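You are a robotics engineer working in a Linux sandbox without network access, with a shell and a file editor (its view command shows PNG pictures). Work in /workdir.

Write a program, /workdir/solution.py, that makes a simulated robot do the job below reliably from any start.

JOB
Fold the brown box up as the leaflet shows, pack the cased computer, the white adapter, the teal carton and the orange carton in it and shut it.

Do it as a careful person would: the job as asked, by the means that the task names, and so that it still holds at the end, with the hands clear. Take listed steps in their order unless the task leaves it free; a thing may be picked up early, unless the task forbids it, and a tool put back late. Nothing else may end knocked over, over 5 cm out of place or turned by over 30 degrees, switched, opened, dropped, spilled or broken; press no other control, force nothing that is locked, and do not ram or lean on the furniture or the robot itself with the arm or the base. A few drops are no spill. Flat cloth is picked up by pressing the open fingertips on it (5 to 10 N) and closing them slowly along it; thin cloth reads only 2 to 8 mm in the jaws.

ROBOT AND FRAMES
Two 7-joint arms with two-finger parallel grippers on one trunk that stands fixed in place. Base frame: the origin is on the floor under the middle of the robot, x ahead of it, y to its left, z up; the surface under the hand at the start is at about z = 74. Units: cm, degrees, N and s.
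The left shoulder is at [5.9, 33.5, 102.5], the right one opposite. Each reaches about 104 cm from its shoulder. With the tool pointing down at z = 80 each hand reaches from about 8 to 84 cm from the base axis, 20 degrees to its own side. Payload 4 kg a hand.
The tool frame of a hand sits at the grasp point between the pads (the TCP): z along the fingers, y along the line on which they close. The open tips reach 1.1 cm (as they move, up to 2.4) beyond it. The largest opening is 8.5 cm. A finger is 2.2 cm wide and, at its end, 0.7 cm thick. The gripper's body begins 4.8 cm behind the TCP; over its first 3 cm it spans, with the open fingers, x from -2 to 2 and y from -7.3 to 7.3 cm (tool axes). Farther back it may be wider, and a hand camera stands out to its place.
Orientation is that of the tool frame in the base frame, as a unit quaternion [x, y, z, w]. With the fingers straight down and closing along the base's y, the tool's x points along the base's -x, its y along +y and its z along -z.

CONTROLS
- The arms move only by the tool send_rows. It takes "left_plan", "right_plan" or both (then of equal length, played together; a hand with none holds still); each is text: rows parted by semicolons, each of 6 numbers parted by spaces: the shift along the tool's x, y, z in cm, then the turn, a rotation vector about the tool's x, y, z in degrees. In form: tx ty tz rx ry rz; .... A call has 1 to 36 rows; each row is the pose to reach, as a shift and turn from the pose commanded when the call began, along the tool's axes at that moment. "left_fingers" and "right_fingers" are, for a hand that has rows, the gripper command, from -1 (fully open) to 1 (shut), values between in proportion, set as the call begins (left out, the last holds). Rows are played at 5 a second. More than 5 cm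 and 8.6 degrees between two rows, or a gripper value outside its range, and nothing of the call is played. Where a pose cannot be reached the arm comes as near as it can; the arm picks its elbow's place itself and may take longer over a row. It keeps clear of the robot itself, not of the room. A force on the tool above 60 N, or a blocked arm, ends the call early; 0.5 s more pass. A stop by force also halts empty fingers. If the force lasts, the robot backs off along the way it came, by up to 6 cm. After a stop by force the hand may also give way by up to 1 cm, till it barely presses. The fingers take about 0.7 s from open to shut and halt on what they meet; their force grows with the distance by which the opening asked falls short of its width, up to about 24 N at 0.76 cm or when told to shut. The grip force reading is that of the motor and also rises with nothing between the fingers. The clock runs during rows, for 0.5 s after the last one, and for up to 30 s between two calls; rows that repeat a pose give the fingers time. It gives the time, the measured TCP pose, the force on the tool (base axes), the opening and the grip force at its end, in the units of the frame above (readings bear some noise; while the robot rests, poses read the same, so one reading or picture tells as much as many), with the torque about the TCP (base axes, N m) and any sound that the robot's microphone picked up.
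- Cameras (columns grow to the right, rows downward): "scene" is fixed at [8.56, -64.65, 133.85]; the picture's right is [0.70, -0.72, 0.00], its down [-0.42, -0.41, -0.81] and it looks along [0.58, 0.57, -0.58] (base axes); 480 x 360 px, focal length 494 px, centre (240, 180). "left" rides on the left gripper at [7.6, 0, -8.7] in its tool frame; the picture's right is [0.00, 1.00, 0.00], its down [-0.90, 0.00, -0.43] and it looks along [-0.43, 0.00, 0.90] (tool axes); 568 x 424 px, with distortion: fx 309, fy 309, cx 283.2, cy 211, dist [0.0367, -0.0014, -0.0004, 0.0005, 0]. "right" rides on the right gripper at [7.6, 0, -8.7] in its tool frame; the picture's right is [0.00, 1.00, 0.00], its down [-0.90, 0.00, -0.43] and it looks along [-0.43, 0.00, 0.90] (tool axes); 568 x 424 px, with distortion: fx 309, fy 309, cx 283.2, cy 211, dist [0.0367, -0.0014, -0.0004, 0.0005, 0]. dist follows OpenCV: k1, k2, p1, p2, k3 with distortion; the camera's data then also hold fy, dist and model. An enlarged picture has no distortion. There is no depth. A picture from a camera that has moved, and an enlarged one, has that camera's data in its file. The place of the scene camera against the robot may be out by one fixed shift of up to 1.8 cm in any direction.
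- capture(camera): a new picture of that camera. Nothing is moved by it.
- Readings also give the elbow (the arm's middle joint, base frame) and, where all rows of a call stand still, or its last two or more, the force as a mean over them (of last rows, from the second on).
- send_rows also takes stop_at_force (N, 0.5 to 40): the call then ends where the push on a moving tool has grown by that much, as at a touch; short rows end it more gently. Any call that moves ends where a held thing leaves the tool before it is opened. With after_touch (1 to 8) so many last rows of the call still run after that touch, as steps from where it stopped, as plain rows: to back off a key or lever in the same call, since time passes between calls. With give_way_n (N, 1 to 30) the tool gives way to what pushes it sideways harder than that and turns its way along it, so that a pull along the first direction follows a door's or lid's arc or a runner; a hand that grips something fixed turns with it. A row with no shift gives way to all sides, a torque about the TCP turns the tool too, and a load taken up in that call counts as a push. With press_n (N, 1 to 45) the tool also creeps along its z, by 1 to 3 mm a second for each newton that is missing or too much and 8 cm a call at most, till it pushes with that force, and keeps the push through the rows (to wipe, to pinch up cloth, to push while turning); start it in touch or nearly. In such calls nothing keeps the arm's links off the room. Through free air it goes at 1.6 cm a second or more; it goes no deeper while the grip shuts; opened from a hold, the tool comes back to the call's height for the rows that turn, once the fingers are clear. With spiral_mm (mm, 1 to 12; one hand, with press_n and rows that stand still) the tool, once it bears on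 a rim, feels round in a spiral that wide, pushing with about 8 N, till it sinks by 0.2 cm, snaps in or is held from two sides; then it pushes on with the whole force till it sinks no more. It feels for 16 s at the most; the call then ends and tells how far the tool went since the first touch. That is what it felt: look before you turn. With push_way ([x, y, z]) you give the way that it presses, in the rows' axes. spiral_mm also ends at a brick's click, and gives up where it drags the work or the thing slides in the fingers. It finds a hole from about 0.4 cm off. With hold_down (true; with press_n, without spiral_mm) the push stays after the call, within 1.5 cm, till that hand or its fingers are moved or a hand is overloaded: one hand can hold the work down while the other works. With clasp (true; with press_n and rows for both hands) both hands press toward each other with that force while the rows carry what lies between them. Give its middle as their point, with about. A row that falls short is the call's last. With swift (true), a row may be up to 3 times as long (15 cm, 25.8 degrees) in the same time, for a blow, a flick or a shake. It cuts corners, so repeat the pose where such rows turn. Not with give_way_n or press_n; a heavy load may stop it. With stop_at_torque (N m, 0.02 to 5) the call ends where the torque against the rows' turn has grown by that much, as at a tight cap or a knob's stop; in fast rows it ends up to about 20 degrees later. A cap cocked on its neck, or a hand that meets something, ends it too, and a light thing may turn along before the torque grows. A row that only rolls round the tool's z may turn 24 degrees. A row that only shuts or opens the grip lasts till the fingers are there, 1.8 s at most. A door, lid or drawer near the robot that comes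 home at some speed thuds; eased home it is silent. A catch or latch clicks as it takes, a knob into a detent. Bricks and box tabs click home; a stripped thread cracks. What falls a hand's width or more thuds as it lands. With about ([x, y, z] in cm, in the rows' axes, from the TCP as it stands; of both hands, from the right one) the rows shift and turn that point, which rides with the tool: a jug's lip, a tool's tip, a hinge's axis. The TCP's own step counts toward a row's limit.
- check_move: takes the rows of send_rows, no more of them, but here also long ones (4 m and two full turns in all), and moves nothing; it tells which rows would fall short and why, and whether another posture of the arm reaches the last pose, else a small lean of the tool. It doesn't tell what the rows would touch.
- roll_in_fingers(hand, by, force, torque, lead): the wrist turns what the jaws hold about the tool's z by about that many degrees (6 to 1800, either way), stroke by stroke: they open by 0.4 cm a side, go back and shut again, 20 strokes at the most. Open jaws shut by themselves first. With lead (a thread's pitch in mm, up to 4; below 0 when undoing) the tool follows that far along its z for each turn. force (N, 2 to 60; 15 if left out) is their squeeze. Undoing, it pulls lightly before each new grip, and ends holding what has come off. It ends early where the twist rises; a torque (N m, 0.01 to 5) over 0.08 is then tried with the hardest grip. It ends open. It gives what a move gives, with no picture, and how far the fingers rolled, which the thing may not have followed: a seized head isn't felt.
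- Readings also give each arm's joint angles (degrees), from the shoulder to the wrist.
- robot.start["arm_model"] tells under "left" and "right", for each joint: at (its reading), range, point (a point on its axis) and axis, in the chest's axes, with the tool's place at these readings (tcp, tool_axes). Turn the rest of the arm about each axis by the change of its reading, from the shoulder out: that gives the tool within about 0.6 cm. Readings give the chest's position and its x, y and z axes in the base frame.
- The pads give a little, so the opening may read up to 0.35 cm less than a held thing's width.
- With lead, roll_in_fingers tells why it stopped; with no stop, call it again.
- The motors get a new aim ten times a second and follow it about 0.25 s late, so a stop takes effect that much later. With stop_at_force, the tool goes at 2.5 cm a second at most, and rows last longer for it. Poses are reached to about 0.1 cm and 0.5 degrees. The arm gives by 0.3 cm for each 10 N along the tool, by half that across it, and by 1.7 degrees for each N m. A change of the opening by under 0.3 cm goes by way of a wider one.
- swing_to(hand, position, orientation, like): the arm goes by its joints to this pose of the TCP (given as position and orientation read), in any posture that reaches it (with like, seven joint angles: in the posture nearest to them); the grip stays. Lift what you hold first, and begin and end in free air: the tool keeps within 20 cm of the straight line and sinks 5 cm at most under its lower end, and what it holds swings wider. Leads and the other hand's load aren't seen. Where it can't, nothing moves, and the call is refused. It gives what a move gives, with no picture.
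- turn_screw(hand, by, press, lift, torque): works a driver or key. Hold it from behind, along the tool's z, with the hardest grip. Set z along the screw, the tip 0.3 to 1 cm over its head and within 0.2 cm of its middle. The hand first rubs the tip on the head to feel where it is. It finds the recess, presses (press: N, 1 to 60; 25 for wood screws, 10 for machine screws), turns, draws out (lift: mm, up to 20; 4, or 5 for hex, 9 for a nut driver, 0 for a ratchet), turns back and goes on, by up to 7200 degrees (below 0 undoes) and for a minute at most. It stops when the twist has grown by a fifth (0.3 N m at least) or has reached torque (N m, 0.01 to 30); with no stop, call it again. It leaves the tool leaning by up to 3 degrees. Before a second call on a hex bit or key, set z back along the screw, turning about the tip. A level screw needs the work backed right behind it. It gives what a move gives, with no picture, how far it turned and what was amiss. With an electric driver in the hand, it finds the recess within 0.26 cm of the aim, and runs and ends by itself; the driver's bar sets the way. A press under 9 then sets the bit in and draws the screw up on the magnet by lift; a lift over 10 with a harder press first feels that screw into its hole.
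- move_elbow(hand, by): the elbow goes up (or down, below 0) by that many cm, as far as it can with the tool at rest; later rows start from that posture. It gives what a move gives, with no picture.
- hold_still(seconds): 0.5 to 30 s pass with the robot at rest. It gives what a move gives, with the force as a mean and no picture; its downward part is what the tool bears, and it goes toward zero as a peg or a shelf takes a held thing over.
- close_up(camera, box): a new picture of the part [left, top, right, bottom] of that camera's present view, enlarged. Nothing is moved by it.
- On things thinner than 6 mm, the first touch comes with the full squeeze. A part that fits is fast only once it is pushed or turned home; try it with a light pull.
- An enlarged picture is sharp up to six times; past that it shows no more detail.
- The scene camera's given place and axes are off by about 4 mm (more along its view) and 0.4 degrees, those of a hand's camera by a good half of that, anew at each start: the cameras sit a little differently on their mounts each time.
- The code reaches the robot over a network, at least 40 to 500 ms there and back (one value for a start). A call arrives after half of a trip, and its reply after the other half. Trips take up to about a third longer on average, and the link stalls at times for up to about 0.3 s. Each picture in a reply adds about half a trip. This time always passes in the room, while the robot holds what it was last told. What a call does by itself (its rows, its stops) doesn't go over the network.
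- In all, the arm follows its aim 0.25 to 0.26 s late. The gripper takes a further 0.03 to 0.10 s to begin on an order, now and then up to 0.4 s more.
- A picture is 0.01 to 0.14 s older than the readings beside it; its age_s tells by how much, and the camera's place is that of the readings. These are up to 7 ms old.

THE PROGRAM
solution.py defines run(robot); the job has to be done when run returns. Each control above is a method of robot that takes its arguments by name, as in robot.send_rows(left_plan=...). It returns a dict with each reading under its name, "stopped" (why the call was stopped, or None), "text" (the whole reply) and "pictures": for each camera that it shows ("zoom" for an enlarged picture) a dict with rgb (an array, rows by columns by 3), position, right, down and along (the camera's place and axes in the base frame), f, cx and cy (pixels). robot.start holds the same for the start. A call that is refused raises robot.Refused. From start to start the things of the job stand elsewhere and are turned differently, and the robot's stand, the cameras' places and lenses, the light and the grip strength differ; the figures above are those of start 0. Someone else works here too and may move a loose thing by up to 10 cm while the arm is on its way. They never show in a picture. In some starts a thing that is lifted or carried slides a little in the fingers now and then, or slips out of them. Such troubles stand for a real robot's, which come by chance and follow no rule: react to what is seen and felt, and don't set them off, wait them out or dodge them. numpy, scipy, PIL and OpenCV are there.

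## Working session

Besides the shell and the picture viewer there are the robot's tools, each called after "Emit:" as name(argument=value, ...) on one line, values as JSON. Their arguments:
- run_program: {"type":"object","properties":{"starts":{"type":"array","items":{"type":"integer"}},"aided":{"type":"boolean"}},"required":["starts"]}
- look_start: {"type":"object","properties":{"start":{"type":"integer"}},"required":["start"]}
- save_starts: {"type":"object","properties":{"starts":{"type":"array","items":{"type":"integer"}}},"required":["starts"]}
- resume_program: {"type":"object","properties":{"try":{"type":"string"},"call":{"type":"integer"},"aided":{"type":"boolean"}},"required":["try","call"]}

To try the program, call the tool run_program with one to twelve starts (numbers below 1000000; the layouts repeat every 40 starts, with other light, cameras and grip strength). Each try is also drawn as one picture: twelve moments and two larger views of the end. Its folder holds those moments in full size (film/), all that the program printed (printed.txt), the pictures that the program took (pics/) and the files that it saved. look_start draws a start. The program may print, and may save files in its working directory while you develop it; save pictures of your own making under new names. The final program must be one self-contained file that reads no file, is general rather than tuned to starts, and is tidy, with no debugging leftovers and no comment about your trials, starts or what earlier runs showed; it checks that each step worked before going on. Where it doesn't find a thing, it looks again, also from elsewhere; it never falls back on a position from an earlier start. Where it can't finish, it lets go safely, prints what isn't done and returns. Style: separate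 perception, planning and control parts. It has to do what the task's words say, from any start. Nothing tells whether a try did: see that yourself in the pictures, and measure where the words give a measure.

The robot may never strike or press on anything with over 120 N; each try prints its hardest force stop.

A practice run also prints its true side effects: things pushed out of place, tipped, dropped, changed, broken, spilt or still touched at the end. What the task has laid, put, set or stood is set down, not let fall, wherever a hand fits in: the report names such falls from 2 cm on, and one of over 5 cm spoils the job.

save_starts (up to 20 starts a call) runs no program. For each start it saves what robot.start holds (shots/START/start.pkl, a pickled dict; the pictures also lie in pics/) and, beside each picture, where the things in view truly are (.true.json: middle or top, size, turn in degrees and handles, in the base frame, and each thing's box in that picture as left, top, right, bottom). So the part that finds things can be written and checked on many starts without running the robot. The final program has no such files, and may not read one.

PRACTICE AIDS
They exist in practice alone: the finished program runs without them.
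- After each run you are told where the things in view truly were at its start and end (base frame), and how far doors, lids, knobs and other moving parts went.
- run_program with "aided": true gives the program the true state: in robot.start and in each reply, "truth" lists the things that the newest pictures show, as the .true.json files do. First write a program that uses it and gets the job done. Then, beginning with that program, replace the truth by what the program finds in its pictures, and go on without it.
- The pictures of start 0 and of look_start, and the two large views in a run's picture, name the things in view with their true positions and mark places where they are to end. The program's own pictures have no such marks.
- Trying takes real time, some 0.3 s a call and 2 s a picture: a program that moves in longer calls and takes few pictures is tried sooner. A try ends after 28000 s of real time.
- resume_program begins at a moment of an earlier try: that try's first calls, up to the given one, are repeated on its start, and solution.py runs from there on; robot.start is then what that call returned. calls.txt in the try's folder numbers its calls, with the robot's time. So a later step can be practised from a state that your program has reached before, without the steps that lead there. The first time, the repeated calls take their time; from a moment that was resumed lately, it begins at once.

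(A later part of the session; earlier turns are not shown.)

Emit:
run_program(starts=[146,141,143,151,154,157,162,165,171,177])

```text
start 146: the program ran to its end; ended at 1054 s after 469 calls; force stops 0; side effects: none; picture: runs/076_start146/film.png
truly, at the start (base frame, cm): brown box middle [62.5, -21.0, 74.1], turned -180.0 degrees; cased computer middle [57.5, 14.0, 75.3], turned 41.0 degrees; brown box inside top [62.5, -21.2, 74.3], turned -180.0 degrees; white adapter middle [52.6, 3.7, 75.2], turned -139.0 degrees; teal carton middle [75.1, 16.7, 75.2], turned -74.0 degrees; orange carton middle [44.2, 12.7, 75.1], turned -18.0 degrees; brown box right back ear middle [50.8, -30.4, 74.1], turned to 0.0 degrees (shut 90.0, open 0.0); brown box right side middle [50.8, -21.0, 74.1], turned to 0.0 degrees (shut 90.0, open 0.0); brown box right lid wing middle [51.8, -39.7, 74.1], turned to 0.0 degrees (shut 90.0, open 0.0); brown box back wall middle [62.5, -30.5, 74.1], turned to -0.0 degrees (shut 90.0, open 0.0); brown box right front ear middle [50.8, -11.4, 74.1], turned to 0.0 degrees (shut 90.0, open 0.0); brown box lid middle [62.5, -39.4, 74.1], turned to 0.0 degrees (shut 90.0, open 0.0); brown box front wall middle [62.5, -11.5, 74.1], turned to -0.0 degrees (shut 90.0, open 0.0); brown box wall top middle [62.4, -9.1, 74.1], turned to -0.0 degrees (shut 90.0, open 0.0); white spacer middle [58.2, 47.0, 75.1], turned -90.0 degrees; brown box inner wall middle [62.4, -6.8, 74.1], turned to 0.0 degrees (shut 90.0, open 0.0)
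truly, at the end (base frame, cm): brown box middle [54.5, -5.6, 74.1], turned -179.0 degrees; cased computer middle [58.1, -7.4, 75.6], turned 1.0 degrees; brown box inside top [54.5, -5.8, 74.3], turned -179.0 degrees; white adapter middle [49.7, -8.4, 75.5], turned -179.0 degrees; teal carton middle [50.2, -2.7, 75.5], turned -180.0 degrees; orange carton middle [58.3, -2.2, 75.4], turned 1.0 degrees; brown box back wall middle [54.6, -13.1, 76.2], turned to 87.1 degrees (shut 90.0, open 0.0); brown box wall top middle [54.4, 1.5, 78.3], turned to 82.4 degrees (shut 90.0, open 0.0); brown box right back ear middle [47.3, -12.8, 76.2], turned to 89.4 degrees (shut 90.0, open 0.0); brown box left back ear middle [61.9, -12.5, 76.2], turned to 89.5 degrees (shut 90.0, open 0.0); brown box lid middle [54.5, -6.3, 78.0], turned to 95.1 degrees (shut 90.0, open 0.0); brown box front wall middle [54.4, 1.9, 76.2], turned to 89.3 degrees (shut 90.0, open 0.0); brown box inner wall middle [54.4, 1.1, 76.3], turned to 96.5 degrees (shut 90.0, open 0.0); brown box right lid wing middle [45.3, -6.2, 76.4], turned to 89.8 degrees (shut 90.0, open 0.0); brown box left lid wing middle [63.6, -5.9, 76.4], turned to 91.6 degrees (shut 90.0, open 0.0); brown box right side middle [44.8, -5.7, 76.2], turned to 89.5 degrees (shut 90.0, open 0.0)
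truly, parts that move: brown box right back ear turns from 90 (shut) to 0 (open) degrees: 0 at the start, -0.9 to 152.7 on the way, 89.4 at the end; brown box right side turns from 90 (shut) to 0 (open) degrees: 0 at the start, 0 to 134.6 on the way, 89.5 at the end; brown box right lid wing turns from 90 (shut) to 0 (open) degrees: 0 at the start, 0 to 161.6 on the way, 89.8 at the end; brown box back wall turns from 90 (shut) to 0 (open) degrees: -0 at the start, -0.8 to 90.6 on the way, 87.1 at the end; brown box right front ear turns from 90 (shut) to 0 (open) degrees: 0 at the start, -0.9 to 153.5 on the way, 89.5 at the end; brown box lid turns from 90 (shut) to 0 (open) degrees: 0 at the start, -0.1 to 95.1 on the way, 95.1 at the end; brown box front wall turns from 90 (shut) to 0 (open) degrees: -0 at the start, -0 to 91.7 on the way, 89.3 at the end; brown box wall top turns from 90 (shut) to 0 (open) degrees: -0 at the start, -0.3 to 98.8 on the way, 82.4 at the end
The box is folded, packed and shut.

start 141: the program ran to its end; ended at 900 s after 445 calls; force stops 0; side effects: none; picture: runs/076_start141/film.png
truly, at the start (base frame, cm): brown box middle [52.3, -10.4, 74.1], turned 168.0 degrees; cased computer middle [49.6, 30.7, 75.3], turned -4.0 degrees; brown box inside top [52.3, -10.5, 74.3], turned 168.0 degrees; white adapter middle [54.8, 16.5, 75.2], turned 161.0 degrees; teal carton middle [60.4, 25.7, 75.2], turned 11.0 degrees; orange carton middle [41.0, 15.1, 75.1], turned -75.0 degrees; brown box front wall middle [54.3, -1.1, 74.1], turned to -0.0 degrees (shut 90.0, open 0.0); brown box back wall middle [50.3, -19.6, 74.1], turned to -0.0 degrees (shut 90.0, open 0.0); brown box left side middle [63.7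, -12.9, 74.1], turned to 0.0 degrees (shut 90.0, open 0.0); brown box wall top middle [54.9, 1.2, 74.1], turned to -0.0 degrees (shut 90.0, open 0.0); brown box right side middle [40.9, -7.9, 74.1], turned to 0.0 degrees (shut 90.0, open 0.0); brown box inner wall middle [55.4, 3.5, 74.1], turned to 0.0 degrees (shut 90.0, open 0.0); brown box left front ear middle [65.8, -3.5, 74.1], turned to 0.0 degrees (shut 90.0, open 0.0); brown box left back ear middle [61.7, -22.1, 74.1], turned to 0.0 degrees (shut 90.0, open 0.0); brown box right front ear middle [43.0, 1.6, 74.1], turned to 0.0 degrees (shut 90.0, open 0.0); brown box right back ear middle [38.9, -17.0, 74.1], turned to 0.0 degrees (shut 90.0, open 0.0)
truly, at the end (base frame, cm): brown box middle [54.4, -5.9, 74.1], turned -180.0 degrees; cased computer middle [58.2, -8.1, 75.6], turned 1.0 degrees; brown box inside top [54.4, -6.1, 74.3], turned -180.0 degrees; white adapter middle [49.5, -9.2, 75.5], turned 180.0 degrees; teal carton middle [50.5, -3.4, 75.5], turned 0.0 degrees; orange carton middle [58.5, -2.7, 75.4], turned 0.0 degrees; brown box back wall middle [54.5, -13.4, 76.2], turned to 87.0 degrees (shut 90.0, open 0.0); brown box wall top middle [54.4, 1.2, 78.3], turned to 81.6 degrees (shut 90.0, open 0.0); brown box left back ear middle [61.8, -12.9, 76.2], turned to 89.5 degrees (shut 90.0, open 0.0); brown box right back ear middle [47.1, -13.0, 76.2], turned to 89.4 degrees (shut 90.0, open 0.0); brown box lid middle [54.4, -6.6, 78.0], turned to 95.1 degrees (shut 90.0, open 0.0); brown box front wall middle [54.4, 1.5, 76.2], turned to 89.3 degrees (shut 90.0, open 0.0); brown box inner wall middle [54.4, 0.8, 76.3], turned to 97.3 degrees (shut 90.0, open 0.0); brown box lid flap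 middle [54.4, 0.4, 76.1], turned to 84.4 degrees (shut 90.0, open 0.0); brown box left lid wing middle [63.6, -6.3, 76.4], turned to 92.0 degrees (shut 90.0, open 0.0); brown box right lid wing middle [45.2, -6.4, 76.4], turned to 90.0 degrees (shut 90.0, open 0.0)
truly, parts that move: brown box front wall turns from 90 (shut) to 0 (open) degrees: -0 at the start, -0 to 91.8 on the way, 89.3 at the end; brown box back wall turns from 90 (shut) to 0 (open) degrees: -0 at the start, -0.7 to 90.6 on the way, 87 at the end; brown box left side turns from 90 (shut) to 0 (open) degrees: 0 at the start, 0 to 132.6 on the way, 89.5 at the end; brown box wall top turns from 90 (shut) to 0 (open) degrees: -0 at the start, -0.3 to 98.7 on the way, 81.6 at the end; brown box right side turns from 90 (shut) to 0 (open) degrees: 0 at the start, 0 to 133.9 on the way, 89.5 at the end; brown box inner wall turns from 90 (shut) to 0 (open) degrees: 0 at the start, -1.5 to 109.2 on the way, 97.3 at the end; brown box left front ear turns from 90 (shut) to 0 (open) degrees: 0 at the start, 0 to 156.4 on the way, 89.5 at the end; brown box left back ear turns from 90 (shut) to 0 (open) degrees: 0 at the start, 0 to 148.2 on the way, 89.5 at the end
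The box is folded, packed and shut.

start 143: the program ran to its end; ended at 1066 s after 598 calls; force stops 0; side effects: none; picture: runs/076_start143/film.png
truly, at the start (base frame, cm): brown box middle [63.8, -0.8, 74.1], turned 174.0 degrees; cased computer middle [81.7, 22.1, 75.3], turned -20.0 degrees; brown box inside top [63.8, -0.9, 74.3], turned 174.0 degrees; white adapter middle [87.6, 32.4, 75.2], turned 8.0 degrees; teal carton middle [72.3, 26.9, 75.2], turned -109.0 degrees; orange carton middle [62.2, 23.1, 75.1], turned -80.0 degrees; brown box right back ear middle [51.3, -8.9, 74.1], turned to 0.0 degrees (shut 90.0, open 0.0); brown box right lid wing middle [51.2, -18.3, 74.1], turned to 0.0 degrees (shut 90.0, open 0.0); brown box right side middle [52.2, 0.4, 74.1], turned to 0.0 degrees (shut 90.0, open 0.0); brown box inner wall middle [65.3, 13.4, 74.1], turned to 0.0 degrees (shut 90.0, open 0.0); brown box right front ear middle [53.2, 10.0, 74.1], turned to 0.0 degrees (shut 90.0, open 0.0); brown box wall top middle [65.1, 11.0, 74.1], turned to -0.0 degrees (shut 90.0, open 0.0); brown box back wall middle [62.9, -10.2, 74.1], turned to -0.0 degrees (shut 90.0, open 0.0); brown box lid middle [62.0, -19.1, 74.1], turned to 0.0 degrees (shut 90.0, open 0.0); brown box front wall middle [64.8, 8.7, 74.1], turned to -0.0 degrees (shut 90.0, open 0.0); brown box lid flap middle [61.1, -27.6, 74.1], turned to 0.0 degrees (shut 90.0, open 0.0)
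truly, at the end (base frame, cm): brown box middle [59.4, -16.4, 74.1], turned 180.0 degrees; cased computer middle [63.0, -18.3, 75.6], turned 0.0 degrees; brown box inside top [59.4, -16.5, 74.3], turned 180.0 degrees; white adapter middle [57.2, -2.1, 75.2], turned 9.0 degrees; teal carton middle [72.3, 26.9, 75.2], turned -109.0 degrees; orange carton middle [62.2, 23.1, 75.1], turned -80.0 degrees; brown box right lid wing middle [50.1, -31.8, 82.2], turned to 88.5 degrees (shut 90.0, open 0.0); brown box right side middle [49.7, -16.4, 76.2], turned to 89.2 degrees (shut 90.0, open 0.0); brown box right back ear middle [52.0, -23.6, 76.2], turned to 86.9 degrees (shut 90.0, open 0.0); brown box wall top middle [59.4, -9.3, 78.3], turned to 81.2 degrees (shut 90.0, open 0.0); brown box lid middle [59.3, -32.5, 80.9], turned to 2.1 degrees (shut 90.0, open 0.0); brown box inner wall middle [59.4, -9.6, 76.3], turned to 97.7 degrees (shut 90.0, open 0.0); brown box lid flap middle [59.3, -37.9, 86.8], turned to 51.4 degrees (shut 90.0, open 0.0); brown box back wall middle [59.3, -25.4, 75.4], turned to 36.3 degrees (shut 90.0, open 0.0); brown box front wall middle [59.4, -8.9, 76.2], turned to 89.3 degrees (shut 90.0, open 0.0); brown box left lid wing middle [68.5, -31.8, 82.2], turned to 92.7 degrees (shut 90.0, open 0.0)
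truly, parts that move: brown box right back ear turns from 90 (shut) to 0 (open) degrees: 0 at the start, -4 to 154.2 on the way, 86.9 at the end; brown box right lid wing turns from 90 (shut) to 0 (open) degrees: 0 at the start, -0.4 to 162.6 on the way, 88.5 at the end; brown box right side turns from 90 (shut) to 0 (open) degrees: 0 at the start, 0 to 136.3 on the way, 89.2 at the end; brown box inner wall turns from 90 (shut) to 0 (open) degrees: 0 at the start, -0.7 to 108.8 on the way, 97.7 at the end; brown box right front ear turns from 90 (shut) to 0 (open) degrees: 0 at the start, -4 to 152.9 on the way, 89.5 at the end; brown box wall top turns from 90 (shut) to 0 (open) degrees: -0 at the start, -0.2 to 97.7 on the way, 81.2 at the end; brown box back wall turns from 90 (shut) to 0 (open) degrees: -0 at the start, -0.7 to 85.1 on the way, 36.3 at the end; brown box lid turns from 90 (shut) to 0 (open) degrees: 0 at the start, -4.7 to 40 on the way, 2.1 at the end
Stopped: the white adapter could not be packed. Not done: pack the four things, shut the lid.

start 151: the program ran to its end; ended at 1024 s after 451 calls; force stops 0; side effects: none; picture: runs/076_start151/film.png
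truly, at the start (base frame, cm): brown box middle [54.7, -11.8, 74.1], turned 168.0 degrees; cased computer middle [59.8, 18.5, 75.3], turned -17.0 degrees; brown box inside top [54.7, -12.0, 74.3], turned 168.0 degrees; white adapter middle [48.8, 12.4, 75.2], turned -20.0 degrees; teal carton middle [76.9, 28.9, 75.2], turned -157.0 degrees; orange carton middle [52.6, 27.6, 75.1], turned -132.0 degrees; brown box back wall middle [52.7, -21.1, 74.1], turned to -0.0 degrees (shut 90.0, open 0.0); brown box right side middle [43.2, -9.4, 74.1], turned to 0.0 degrees (shut 90.0, open 0.0); brown box front wall middle [56.7, -2.6, 74.1], turned to -0.0 degrees (shut 90.0, open 0.0); brown box right back ear middle [41.3, -18.6, 74.1], turned to 0.0 degrees (shut 90.0, open 0.0); brown box wall top middle [57.2, -0.2, 74.1], turned to -0.0 degrees (shut 90.0, open 0.0); brown box left side middle [66.1, -14.3, 74.1], turned to 0.0 degrees (shut 90.0, open 0.0); brown box right front ear middle [45.3, 0.1, 74.1], turned to 0.0 degrees (shut 90.0, open 0.0); brown box inner wall middle [57.7, 2.1, 74.1], turned to 0.0 degrees (shut 90.0, open 0.0); brown box left back ear middle [64.1, -23.5, 74.1], turned to 0.0 degrees (shut 90.0, open 0.0); brown box left front ear middle [68.1, -4.9, 74.1], turned to 0.0 degrees (shut 90.0, open 0.0)
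truly, at the end (base frame, cm): brown box middle [54.3, -6.0, 74.1], turned -179.0 degrees; cased computer middle [58.0, -8.2, 75.6], turned 1.0 degrees; brown box inside top [54.3, -6.2, 74.3], turned -179.0 degrees; white adapter middle [49.6, -9.6, 75.5], turned 1.0 degrees; teal carton middle [50.2, -3.5, 75.5], turned -179.0 degrees; orange carton middle [58.1, -2.8, 75.4], turned 1.0 degrees; brown box back wall middle [54.4, -13.6, 76.2], turned to 87.1 degrees (shut 90.0, open 0.0); brown box wall top middle [54.2, 1.1, 78.3], turned to 81.5 degrees (shut 90.0, open 0.0); brown box right back ear middle [47.1, -13.3, 76.2], turned to 89.6 degrees (shut 90.0, open 0.0); brown box left back ear middle [61.8, -13.0, 76.2], turned to 89.4 degrees (shut 90.0, open 0.0); brown box lid middle [54.3, -6.7, 78.0], turned to 95.0 degrees (shut 90.0, open 0.0); brown box front wall middle [54.2, 1.4, 76.2], turned to 89.3 degrees (shut 90.0, open 0.0); brown box inner wall middle [54.2, 0.7, 76.3], turned to 97.4 degrees (shut 90.0, open 0.0); brown box right lid wing middle [45.1, -6.7, 76.4], turned to 89.7 degrees (shut 90.0, open 0.0); brown box left lid wing middle [63.3, -6.4, 76.5], turned to 98.5 degrees (shut 90.0, open 0.0); brown box right side middle [44.6, -6.2, 76.2], turned to 89.5 degrees (shut 90.0, open 0.0)
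truly, parts that move: brown box back wall turns from 90 (shut) to 0 (open) degrees: -0 at the start, -0.8 to 90.6 on the way, 87.1 at the end; brown box right side turns from 90 (shut) to 0 (open) degrees: 0 at the start, 0 to 134.1 on the way, 89.5 at the end; brown box front wall turns from 90 (shut) to 0 (open) degrees: -0 at the start, -0.1 to 91 on the way, 89.3 at the end; brown box right back ear turns from 90 (shut) to 0 (open) degrees: 0 at the start, -0.1 to 152.6 on the way, 89.6 at the end; brown box wall top turns from 90 (shut) to 0 (open) degrees: -0 at the start, -0.3 to 97.9 on the way, 81.5 at the end; brown box left side turns from 90 (shut) to 0 (open) degrees: 0 at the start, 0 to 134.5 on the way, 89.5 at the end; brown box right front ear turns from 90 (shut) to 0 (open) degrees: 0 at the start, -0.1 to 152.7 on the way, 89.5 at the end; brown box inner wall turns from 90 (shut) to 0 (open) degrees: 0 at the start, 0 to 109.5 on the way, 97.4 at the end
The box is folded, packed and shut.

start 154: the program ran to its end; ended at 1057 s after 481 calls; force stops 0; side effects: none; picture: runs/076_start154/film.png
truly, at the start (base frame, cm): brown box middle [55.2, -11.9, 74.1], turned -151.0 degrees; cased computer middle [49.5, 12.3, 75.3], turned 106.0 degrees; brown box inside top [55.3, -12.0, 74.3], turned -151.0 degrees; white adapter middle [59.3, 19.5, 75.2], turned 69.0 degrees; teal carton middle [58.0, 30.8, 75.2], turned -41.0 degrees; orange carton middle [47.1, 25.3, 75.1], turned 115.0 degrees; brown box right front ear middle [40.4, -9.1, 74.1], turned to 0.0 degrees (shut 90.0, open 0.0); brown box right side middle [45.0, -17.5, 74.1], turned to 0.0 degrees (shut 90.0, open 0.0); brown box front wall middle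 [50.7, -3.6, 74.1], turned to -0.0 degrees (shut 90.0, open 0.0); brown box wall top middle [49.5, -1.5, 74.1], turned to -0.0 degrees (shut 90.0, open 0.0); brown box inner wall middle [48.4, 0.6, 74.1], turned to 0.0 degrees (shut 90.0, open 0.0); white spacer middle [63.2, 57.0, 75.1], turned -90.0 degrees; brown box right back ear middle [49.5, -25.8, 74.1], turned to 0.0 degrees (shut 90.0, open 0.0); brown box back wall middle [59.8, -20.2, 74.1], turned to -0.0 degrees (shut 90.0, open 0.0); copper heat sink middle [54.7, 61.5, 74.7], turned -100.0 degrees; white spacer middle [63.2, 61.6, 75.1], turned -87.0 degrees
truly, at the end (base frame, cm): brown box middle [50.1, -7.1, 74.1], turned -179.0 degrees; cased computer middle [53.4, -8.7, 75.6], turned 1.0 degrees; brown box inside top [50.1, -7.3, 74.3], turned -179.0 degrees; white adapter middle [45.2, -10.1, 75.5], turned 0.0 degrees; teal carton middle [46.1, -4.1, 75.5], turned 1.0 degrees; orange carton middle [54.1, -3.5, 75.4], turned -179.0 degrees; brown box back wall middle [50.2, -14.6, 76.2], turned to 87.1 degrees (shut 90.0, open 0.0); brown box wall top middle [50.0, 0.0, 78.3], turned to 81.5 degrees (shut 90.0, open 0.0); brown box right back ear middle [42.9, -14.3, 76.2], turned to 89.6 degrees (shut 90.0, open 0.0); brown box left back ear middle [57.5, -14.1, 76.2], turned to 89.6 degrees (shut 90.0, open 0.0); brown box lid middle [50.1, -7.8, 78.0], turned to 95.0 degrees (shut 90.0, open 0.0); brown box front wall middle [50.0, 0.3, 76.2], turned to 89.3 degrees (shut 90.0, open 0.0); brown box inner wall middle [50.0, -0.4, 76.3], turned to 97.4 degrees (shut 90.0, open 0.0); brown box right lid wing middle [40.9, -7.7, 76.4], turned to 88.6 degrees (shut 90.0, open 0.0); brown box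 left lid wing middle [59.2, -7.5, 76.4], turned to 94.8 degrees (shut 90.0, open 0.0); brown box right side middle [40.4, -7.2, 76.2], turned to 89.5 degrees (shut 90.0, open 0.0)
truly, parts that move: brown box right front ear turns from 90 (shut) to 0 (open) degrees: 0 at the start, -1.9 to 148.4 on the way, 89.5 at the end; brown box right side turns from 90 (shut) to 0 (open) degrees: 0 at the start, 0 to 135.3 on the way, 89.5 at the end; brown box front wall turns from 90 (shut) to 0 (open) degrees: -0 at the start, -0 to 91.6 on the way, 89.3 at the end; brown box wall top turns from 90 (shut) to 0 (open) degrees: -0 at the start, -0.2 to 97.4 on the way, 81.5 at the end; brown box inner wall turns from 90 (shut) to 0 (open) degrees: 0 at the start, 0 to 109 on the way, 97.4 at the end; brown box right back ear turns from 90 (shut) to 0 (open) degrees: 0 at the start, -1.9 to 148.1 on the way, 89.6 at the end; brown box back wall turns from 90 (shut) to 0 (open) degrees: -0 at the start, -0.8 to 90.6 on the way, 87.1 at the end; brown box left front ear turns from 90 (shut) to 0 (open) degrees: 0 at the start, -1.1 to 152.6 on the way, 89.5 at the end
The box is folded, packed and shut.

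start 157: the program ran to its end; ended at 898 s after 449 calls; force stops 1, the hardest at 66 N; side effects: kit box flap is still touched; picture: runs/076_start157/film.png
truly, at the start (base frame, cm): brown box middle [51.6, -9.7, 74.1], turned -171.0 degrees; cased computer middle [78.1, 21.1, 75.3], turned 63.0 degrees; brown box inside top [51.6, -9.9, 74.3], turned -171.0 degrees; white adapter middle [51.3, 16.6, 75.2], turned -11.0 degrees; teal carton middle [66.3, 30.5, 75.2], turned -51.0 degrees; orange carton middle [43.3, 18.5, 75.1], turned -65.0 degrees; brown box right side middle [40.0, -11.4, 74.1], turned to 0.0 degrees (shut 90.0, open 0.0); brown box right back ear middle [41.4, -20.7, 74.1], turned to 0.0 degrees (shut 90.0, open 0.0); brown box back wall middle [53.0, -19.1, 74.1], turned to -0.0 degrees (shut 90.0, open 0.0); brown box right front ear middle [38.6, -1.9, 74.1], turned to 0.0 degrees (shut 90.0, open 0.0); brown box front wall middle [50.2, -0.3, 74.1], turned to -0.0 degrees (shut 90.0, open 0.0); brown box wall top middle [49.9, 2.0, 74.1], turned to -0.0 degrees (shut 90.0, open 0.0); brown box inner wall middle [49.5, 4.4, 74.1], turned to 0.0 degrees (shut 90.0, open 0.0); brown box right lid wing middle [43.8, -29.8, 74.1], turned to 0.0 degrees (shut 90.0, open 0.0); brown box lid middle [54.3, -27.9, 74.1], turned to 0.0 degrees (shut 90.0, open 0.0); brown box left side middle [63.2, -8.0, 74.1], turned to 0.0 degrees (shut 90.0, open 0.0)
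truly, at the end (base frame, cm): brown box middle [54.8, -4.7, 74.1], turned -180.0 degrees; cased computer middle [58.7, -7.0, 75.6], turned 0.0 degrees; brown box inside top [54.8, -4.9, 74.3], turned -180.0 degrees; white adapter middle [50.0, -8.0, 75.5], turned -1.0 degrees; teal carton middle [50.7, -2.1, 75.5], turned 0.0 degrees; orange carton middle [59.0, -1.8, 75.4], turned 0.0 degrees; brown box lid flap middle [54.8, -14.4, 92.5], turned to 52.9 degrees (shut 90.0, open 0.0); brown box lid middle [54.8, -14.9, 84.6], turned to 25.5 degrees (shut 90.0, open 0.0); brown box left lid wing middle [63.8, -13.4, 85.0], turned to 97.7 degrees (shut 90.0, open 0.0); brown box right lid wing middle [45.3, -13.4, 85.0], turned to 78.0 degrees (shut 90.0, open 0.0); brown box wall top middle [54.8, 2.4, 78.3], turned to 80.3 degrees (shut 90.0, open 0.0); brown box inner wall middle [54.8, 2.0, 76.4], turned to 98.6 degrees (shut 90.0, open 0.0); brown box front wall middle [54.8, 2.7, 76.2], turned to 89.4 degrees (shut 90.0, open 0.0); brown box back wall middle [54.8, -13.2, 75.9], turned to 59.1 degrees (shut 90.0, open 0.0); brown box left back ear middle [62.2, -12.0, 76.2], turned to 86.4 degrees (shut 90.0, open 0.0); brown box left front ear middle [62.0, 2.3, 76.3], turned to 89.5 degrees (shut 90.0, open 0.0)
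truly, parts that move: brown box right side turns from 90 (shut) to 0 (open) degrees: 0 at the start, 0 to 128.1 on the way, 88.2 at the end; brown box right back ear turns from 90 (shut) to 0 (open) degrees: 0 at the start, 0 to 147.6 on the way, 90 at the end; brown box back wall turns from 90 (shut) to 0 (open) degrees: -0 at the start, -0.8 to 91.5 on the way, 59.1 at the end; brown box right front ear turns from 90 (shut) to 0 (open) degrees: 0 at the start, 0 to 152.5 on the way, 89.8 at the end; brown box front wall turns from 90 (shut) to 0 (open) degrees: -0 at the start, -0 to 91.8 on the way, 89.4 at the end; brown box wall top turns from 90 (shut) to 0 (open) degrees: -0 at the start, -0.2 to 98.6 on the way, 80.3 at the end; brown box inner wall turns from 90 (shut) to 0 (open) degrees: 0 at the start, 0 to 108.4 on the way, 98.6 at the end; brown box right lid wing turns from 90 (shut) to 0 (open) degrees: 0 at the start, 0 to 139.3 on the way, 78 at the end
Stopped: a move ended early: stopped in row 4 (right hand): the force on the tool passed its limit at 66 N (the readings are from after the stop); the commanded pose is now the measured one. Not done: shut the lid.

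start 162: the program ran to its end; ended at 907 s after 454 calls; force stops 0; side effects: none; picture: runs/076_start162/film.png
truly, at the start (base frame, cm): brown box middle [62.9, -23.7, 74.1], turned 176.0 degrees; cased computer middle [73.2, 3.7, 75.3], turned -69.0 degrees; brown box inside top [62.9, -23.8, 74.3], turned 176.0 degrees; white adapter middle [57.9, -3.9, 75.2], turned -171.0 degrees; teal carton middle [76.5, 16.8, 75.2], turned -173.0 degrees; orange carton middle [62.9, 13.8, 75.1], turned -83.0 degrees; brown box right back ear middle [50.6, -32.2, 74.1], turned to 0.0 degrees (shut 90.0, open 0.0); brown box right side middle [51.3, -22.8, 74.1], turned to 0.0 degrees (shut 90.0, open 0.0); brown box right lid wing middle [50.9, -41.5, 74.1], turned to 0.0 degrees (shut 90.0, open 0.0); brown box right front ear middle [52.0, -13.2, 74.1], turned to 0.0 degrees (shut 90.0, open 0.0); brown box back wall middle [62.3, -33.1, 74.1], turned to -0.0 degrees (shut 90.0, open 0.0); brown box inner wall middle [64.0, -9.5, 74.1], turned to 0.0 degrees (shut 90.0, open 0.0); brown box lid middle [61.6, -42.0, 74.1], turned to 0.0 degrees (shut 90.0, open 0.0); brown box front wall middle [63.6, -14.2, 74.1], turned to -0.0 degrees (shut 90.0, open 0.0); brown box wall top middle [63.8, -11.8, 74.1], turned to -0.0 degrees (shut 90.0, open 0.0); brown box lid flap middle [61.0, -50.5, 74.1], turned to 0.0 degrees (shut 90.0, open 0.0)
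truly, at the end (base frame, cm): brown box middle [55.0, -5.9, 74.1], turned 180.0 degrees; cased computer middle [58.1, -7.8, 75.6], turned -180.0 degrees; brown box inside top [55.0, -6.1, 74.3], turned 180.0 degrees; white adapter middle [50.0, -8.8, 75.5], turned 180.0 degrees; teal carton middle [50.8, -3.0, 75.5], turned 180.0 degrees; orange carton middle [58.7, -2.3, 75.4], turned 0.0 degrees; brown box back wall middle [55.0, -13.4, 76.2], turned to 87.0 degrees (shut 90.0, open 0.0); brown box wall top middle [55.0, 1.2, 78.3], turned to 80.6 degrees (shut 90.0, open 0.0); brown box right back ear middle [47.7, -13.0, 76.2], turned to 89.6 degrees (shut 90.0, open 0.0); brown box left back ear middle [62.3, -13.0, 76.2], turned to 89.5 degrees (shut 90.0, open 0.0); brown box lid middle [55.0, -6.6, 78.0], turned to 94.7 degrees (shut 90.0, open 0.0); brown box front wall middle [55.0, 1.5, 76.2], turned to 89.4 degrees (shut 90.0, open 0.0); brown box inner wall middle [55.0, 0.8, 76.4], turned to 98.3 degrees (shut 90.0, open 0.0); brown box right lid wing middle [45.8, -6.4, 76.5], turned to 89.2 degrees (shut 90.0, open 0.0); brown box left lid wing middle [64.1, -6.4, 76.5], turned to 93.9 degrees (shut 90.0, open 0.0); brown box right side middle [45.3, -5.9, 76.2], turned to 89.4 degrees (shut 90.0, open 0.0)
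truly, parts that move: brown box right back ear turns from 90 (shut) to 0 (open) degrees: 0 at the start, -1.2 to 154.1 on the way, 89.6 at the end; brown box right side turns from 90 (shut) to 0 (open) degrees: 0 at the start, 0 to 134.8 on the way, 89.4 at the end; brown box right lid wing turns from 90 (shut) to 0 (open) degrees: 0 at the start, 0 to 167.4 on the way, 89.2 at the end; brown box right front ear turns from 90 (shut) to 0 (open) degrees: 0 at the start, -1.2 to 150.2 on the way, 89.5 at the end; brown box back wall turns from 90 (shut) to 0 (open) degrees: -0 at the start, -1 to 90.6 on the way, 87 at the end; brown box inner wall turns from 90 (shut) to 0 (open) degrees: 0 at the start, 0 to 109 on the way, 98.3 at the end; brown box lid turns from 90 (shut) to 0 (open) degrees: 0 at the start, -5.9 to 94.7 on the way, 94.7 at the end; brown box front wall turns from 90 (shut) to 0 (open) degrees: -0 at the start, -0 to 91.6 on the way, 89.4 at the end
The box is folded, packed and shut.

start 165: the program ran to its end; ended at 996 s after 481 calls; force stops 0; side effects: none; picture: runs/076_start165/film.png
truly, at the start (base frame, cm): brown box middle [60.9, -3.6, 74.1], turned 175.0 degrees; cased computer middle [77.0, 27.9, 75.3], turned 100.0 degrees; brown box inside top [60.8, -3.7, 74.3], turned 175.0 degrees; white adapter middle [55.5, 22.4, 75.2], turned -131.0 degrees; teal carton middle [61.5, 35.4, 75.2], turned -1.0 degrees; orange carton middle [64.1, 17.1, 75.1], turned -99.0 degrees; brown box right back ear middle [48.4, -11.9, 74.1], turned to 0.0 degrees (shut 90.0, open 0.0); brown box back wall middle [60.0, -13.0, 74.1], turned to -0.0 degrees (shut 90.0, open 0.0); brown box right lid wing middle [48.5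, -21.2, 74.1], turned to 0.0 degrees (shut 90.0, open 0.0); brown box right side middle [49.2, -2.5, 74.1], turned to 0.0 degrees (shut 90.0, open 0.0); brown box lid middle [59.2, -21.9, 74.1], turned to 0.0 degrees (shut 90.0, open 0.0); white spacer middle [63.2, 62.0, 75.1], turned -90.0 degrees; brown box left back ear middle [71.7, -14.0, 74.1], turned to 0.0 degrees (shut 90.0, open 0.0); brown box lid flap middle [58.5, -30.4, 74.1], turned to 0.0 degrees (shut 90.0, open 0.0); brown box right front ear middle [50.1, 7.1, 74.1], turned to 0.0 degrees (shut 90.0, open 0.0); brown box left lid wing middle [69.9, -23.1, 74.1], turned to 0.0 degrees (shut 90.0, open 0.0)
truly, at the end (base frame, cm): brown box middle [50.0, -7.5, 74.1], turned -179.0 degrees; cased computer middle [53.4, -9.4, 75.6], turned 1.0 degrees; brown box inside top [50.0, -7.7, 74.3], turned -179.0 degrees; white adapter middle [44.8, -10.6, 75.5], turned 178.0 degrees; teal carton middle [45.7, -4.9, 75.5], turned 1.0 degrees; orange carton middle [54.1, -4.0, 75.4], turned 1.0 degrees; brown box back wall middle [50.1, -15.0, 76.2], turned to 87.1 degrees (shut 90.0, open 0.0); brown box wall top middle [49.9, -0.4, 78.3], turned to 82.3 degrees (shut 90.0, open 0.0); brown box right back ear middle [42.7, -14.7, 76.2], turned to 89.3 degrees (shut 90.0, open 0.0); brown box left back ear middle [57.4, -14.5, 76.2], turned to 89.5 degrees (shut 90.0, open 0.0); brown box lid middle [50.0, -8.2, 78.0], turned to 95.0 degrees (shut 90.0, open 0.0); brown box front wall middle [49.9, -0.1, 76.2], turned to 89.3 degrees (shut 90.0, open 0.0); brown box inner wall middle [49.9, -0.8, 76.3], turned to 96.6 degrees (shut 90.0, open 0.0); brown box right lid wing middle [40.8, -8.1, 76.4],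 turned to 89.5 degrees (shut 90.0, open 0.0); brown box left lid wing middle [59.1, -7.9, 76.4], turned to 91.9 degrees (shut 90.0, open 0.0); brown box right side middle [40.3, -7.6, 76.2], turned to 89.5 degrees (shut 90.0, open 0.0)
truly, parts that move: brown box right back ear turns from 90 (shut) to 0 (open) degrees: 0 at the start, -8.4 to 152.8 on the way, 89.3 at the end; brown box back wall turns from 90 (shut) to 0 (open) degrees: -0 at the start, -1 to 90.6 on the way, 87.1 at the end; brown box right lid wing turns from 90 (shut) to 0 (open) degrees: 0 at the start, -5.2 to 159.2 on the way, 89.5 at the end; brown box right side turns from 90 (shut) to 0 (open) degrees: 0 at the start, 0 to 138.3 on the way, 89.5 at the end; brown box lid turns from 90 (shut) to 0 (open) degrees: 0 at the start, -5 to 95 on the way, 95 at the end; brown box left back ear turns from 90 (shut) to 0 (open) degrees: 0 at the start, -0.2 to 151.8 on the way, 89.5 at the end; brown box lid flap turns from 90 (shut) to 0 (open) degrees: 0 at the start, -7.6 to 104.7 on the way, 84.5 at the end; brown box right front ear turns from 90 (shut) to 0 (open) degrees: 0 at the start, -8.4 to 148.7 on the way, 89.5 at the end
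The box is folded, packed and shut.

start 171: the program ran to its end; ended at 959 s after 442 calls; force stops 0; side effects: none; picture: runs/076_start171/film.png
truly, at the start (base frame, cm): brown box middle [55.3, -17.2, 74.1], turned 174.0 degrees; cased computer middle [43.0, 9.2, 75.3], turned 68.0 degrees; brown box inside top [55.3, -17.4, 74.3], turned 174.0 degrees; white adapter middle [58.7, 18.8, 75.2], turned -29.0 degrees; teal carton middle [43.0, 20.7, 75.2], turned -31.0 degrees; orange carton middle [55.3, 5.0, 75.1], turned -87.0 degrees; brown box right side middle [43.6, -16.0, 74.1], turned to 0.0 degrees (shut 90.0, open 0.0); brown box back wall middle [54.3, -26.6, 74.1], turned to -0.0 degrees (shut 90.0, open 0.0); brown box front wall middle [56.3, -7.8, 74.1], turned to -0.0 degrees (shut 90.0, open 0.0); brown box right back ear middle [42.7, -25.4, 74.1], turned to 0.0 degrees (shut 90.0, open 0.0); brown box wall top middle [56.5, -5.4, 74.1], turned to -0.0 degrees (shut 90.0, open 0.0); brown box right front ear middle [44.6, -6.4, 74.1], turned to 0.0 degrees (shut 90.0, open 0.0); brown box inner wall middle [56.7, -3.1, 74.1], turned to 0.0 degrees (shut 90.0, open 0.0); brown box left side middle [66.9, -18.4, 74.1], turned to 0.0 degrees (shut 90.0, open 0.0); brown box left back ear middle [65.9, -27.8, 74.1], turned to 0.0 degrees (shut 90.0, open 0.0); brown box left front ear middle [67.9, -8.8, 74.1], turned to 0.0 degrees (shut 90.0, open 0.0)
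truly, at the end (base frame, cm): brown box middle [54.4, -5.8, 74.1], turned 180.0 degrees; cased computer middle [57.8, -7.6, 75.6], turned 0.0 degrees; brown box inside top [54.4, -6.0, 74.3], turned 180.0 degrees; white adapter middle [49.9, -8.6, 75.5], turned 1.0 degrees; teal carton middle [50.6, -2.8, 75.5], turned -1.0 degrees; orange carton middle [58.4, -2.5, 75.4], turned 0.0 degrees; brown box back wall middle [54.4, -13.4, 76.2], turned to 87.0 degrees (shut 90.0, open 0.0); brown box wall top middle [54.4, 1.3, 78.3], turned to 81.0 degrees (shut 90.0, open 0.0); brown box left back ear middle [61.8, -12.9, 76.2], turned to 89.5 degrees (shut 90.0, open 0.0); brown box right back ear middle [47.1, -12.9, 76.2], turned to 89.3 degrees (shut 90.0, open 0.0); brown box lid middle [54.4, -6.5, 78.1], turned to 94.1 degrees (shut 90.0, open 0.0); brown box front wall middle [54.4, 1.6, 76.2], turned to 89.3 degrees (shut 90.0, open 0.0); brown box inner wall middle [54.4, 0.9, 76.3], turned to 97.9 degrees (shut 90.0, open 0.0); brown box left lid wing middle [63.5, -6.3, 76.6], turned to 94.2 degrees (shut 90.0, open 0.0); brown box right lid wing middle [45.2, -6.3, 76.6], turned to 89.8 degrees (shut 90.0, open 0.0); brown box left side middle [64.1, -5.8, 76.2], turned to 89.3 degrees (shut 90.0, open 0.0)
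truly, parts that move: brown box right side turns from 90 (shut) to 0 (open) degrees: 0 at the start, 0 to 132.7 on the way, 89.3 at the end; brown box back wall turns from 90 (shut) to 0 (open) degrees: -0 at the start, -0.8 to 90.6 on the way, 87 at the end; brown box front wall turns from 90 (shut) to 0 (open) degrees: -0 at the start, -0 to 91.5 on the way, 89.3 at the end; brown box right back ear turns from 90 (shut) to 0 (open) degrees: 0 at the start, 0 to 151.1 on the way, 89.3 at the end; brown box wall top turns from 90 (shut) to 0 (open) degrees: -0 at the start, -0.2 to 97.7 on the way, 81 at the end; brown box right front ear turns from 90 (shut) to 0 (open) degrees: 0 at the start, 0 to 148.8 on the way, 89.5 at the end; brown box inner wall turns from 90 (shut) to 0 (open) degrees: 0 at the start, -1.2 to 107.9 on the way, 97.9 at the end; brown box left side turns from 90 (shut) to 0 (open) degrees: 0 at the start, 0 to 134.5 on the way, 89.3 at the end
The box is folded, packed and shut.

start 177: the program ran to its end; ended at 1182 s after 581 calls; force stops 0; side effects: none; picture: runs/076_start177/film.png
truly, at the start (base frame, cm): brown box middle [56.3, -17.6, 74.1], turned -164.0 degrees; cased computer middle [66.1, 5.2, 75.3], turned 178.0 degrees; brown box inside top [56.3, -17.7, 74.3], turned -164.0 degrees; white adapter middle [45.8, 4.8, 75.2], turned 41.0 degrees; teal carton middle [57.3, 19.5, 75.2], turned 180.0 degrees; orange carton middle [42.3, 14.4, 75.1], turned 109.0 degrees; brown box right side middle [45.0, -20.8, 74.1], turned to 0.0 degrees (shut 90.0, open 0.0); brown box right back ear middle [47.7, -29.9, 74.1], turned to 0.0 degrees (shut 90.0, open 0.0); brown box back wall middle [58.9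, -26.7, 74.1], turned to -0.0 degrees (shut 90.0, open 0.0); brown box right front ear middle [42.4, -11.6, 74.1], turned to 0.0 degrees (shut 90.0, open 0.0); brown box front wall middle [53.6, -8.5, 74.1], turned to -0.0 degrees (shut 90.0, open 0.0); brown box wall top middle [53.0, -6.2, 74.1], turned to -0.0 degrees (shut 90.0, open 0.0); brown box inner wall middle [52.3, -3.9, 74.1], turned to 0.0 degrees (shut 90.0, open 0.0); brown box right lid wing middle [51.2, -38.5, 74.1], turned to 0.0 degrees (shut 90.0, open 0.0); brown box left side middle [67.5, -14.3, 74.1], turned to 0.0 degrees (shut 90.0, open 0.0); brown box lid middle [61.4, -35.3, 74.1], turned to 0.0 degrees (shut 90.0, open 0.0)
truly, at the end (base frame, cm): brown box middle [54.4, -6.1, 74.1], turned -179.0 degrees; cased computer middle [58.1, -8.2, 75.6], turned -179.0 degrees; brown box inside top [54.4, -6.2, 74.3], turned -179.0 degrees; white adapter middle [49.8, -9.2, 75.5], turned 1.0 degrees; teal carton middle [50.3, -3.5, 75.5], turned -179.0 degrees; orange carton middle [58.3, -2.8, 75.4], turned -179.0 degrees; brown box back wall middle [54.5, -13.6, 76.2], turned to 87.1 degrees (shut 90.0, open 0.0); brown box wall top middle [54.3, 1.0, 78.3], turned to 81.9 degrees (shut 90.0, open 0.0); brown box right back ear middle [47.2, -13.2, 76.2], turned to 89.5 degrees (shut 90.0, open 0.0); brown box left back ear middle [61.8, -13.1, 76.2], turned to 89.4 degrees (shut 90.0, open 0.0); brown box lid middle [54.4, -6.8, 78.0], turned to 95.0 degrees (shut 90.0, open 0.0); brown box front wall middle [54.3, 1.4, 76.2], turned to 89.3 degrees (shut 90.0, open 0.0); brown box inner wall middle [54.3, 0.6, 76.3], turned to 97.0 degrees (shut 90.0, open 0.0); brown box right lid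 wing middle [45.2, -6.7, 76.4], turned to 89.6 degrees (shut 90.0, open 0.0); brown box left lid wing middle [63.5, -6.5, 76.4], turned to 95.1 degrees (shut 90.0, open 0.0); brown box right side middle [44.7, -6.2, 76.2], turned to 89.5 degrees (shut 90.0, open 0.0)
truly, parts that move: brown box right side turns from 90 (shut) to 0 (open) degrees: 0 at the start, 0 to 135.6 on the way, 89.5 at the end; brown box right back ear turns from 90 (shut) to 0 (open) degrees: 0 at the start, -2.6 to 149.6 on the way, 89.5 at the end; brown box back wall turns from 90 (shut) to 0 (open) degrees: -0 at the start, -0.8 to 90.6 on the way, 87.1 at the end; brown box right front ear turns from 90 (shut) to 0 (open) degrees: 0 at the start, -2.6 to 155.3 on the way, 89.5 at the end; brown box front wall turns from 90 (shut) to 0 (open) degrees: -0 at the start, -0 to 91.9 on the way, 89.3 at the end; brown box wall top turns from 90 (shut) to 0 (open) degrees: -0 at the start, -0.2 to 98.5 on the way, 81.9 at the end; brown box inner wall turns from 90 (shut) to 0 (open) degrees: 0 at the start, -0.3 to 108.6 on the way, 97 at the end; brown box right lid wing turns from 90 (shut) to 0 (open) degrees: 0 at the start, 0 to 162.7 on the way, 89.6 at the end
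The box is folded, packed and shut.
```

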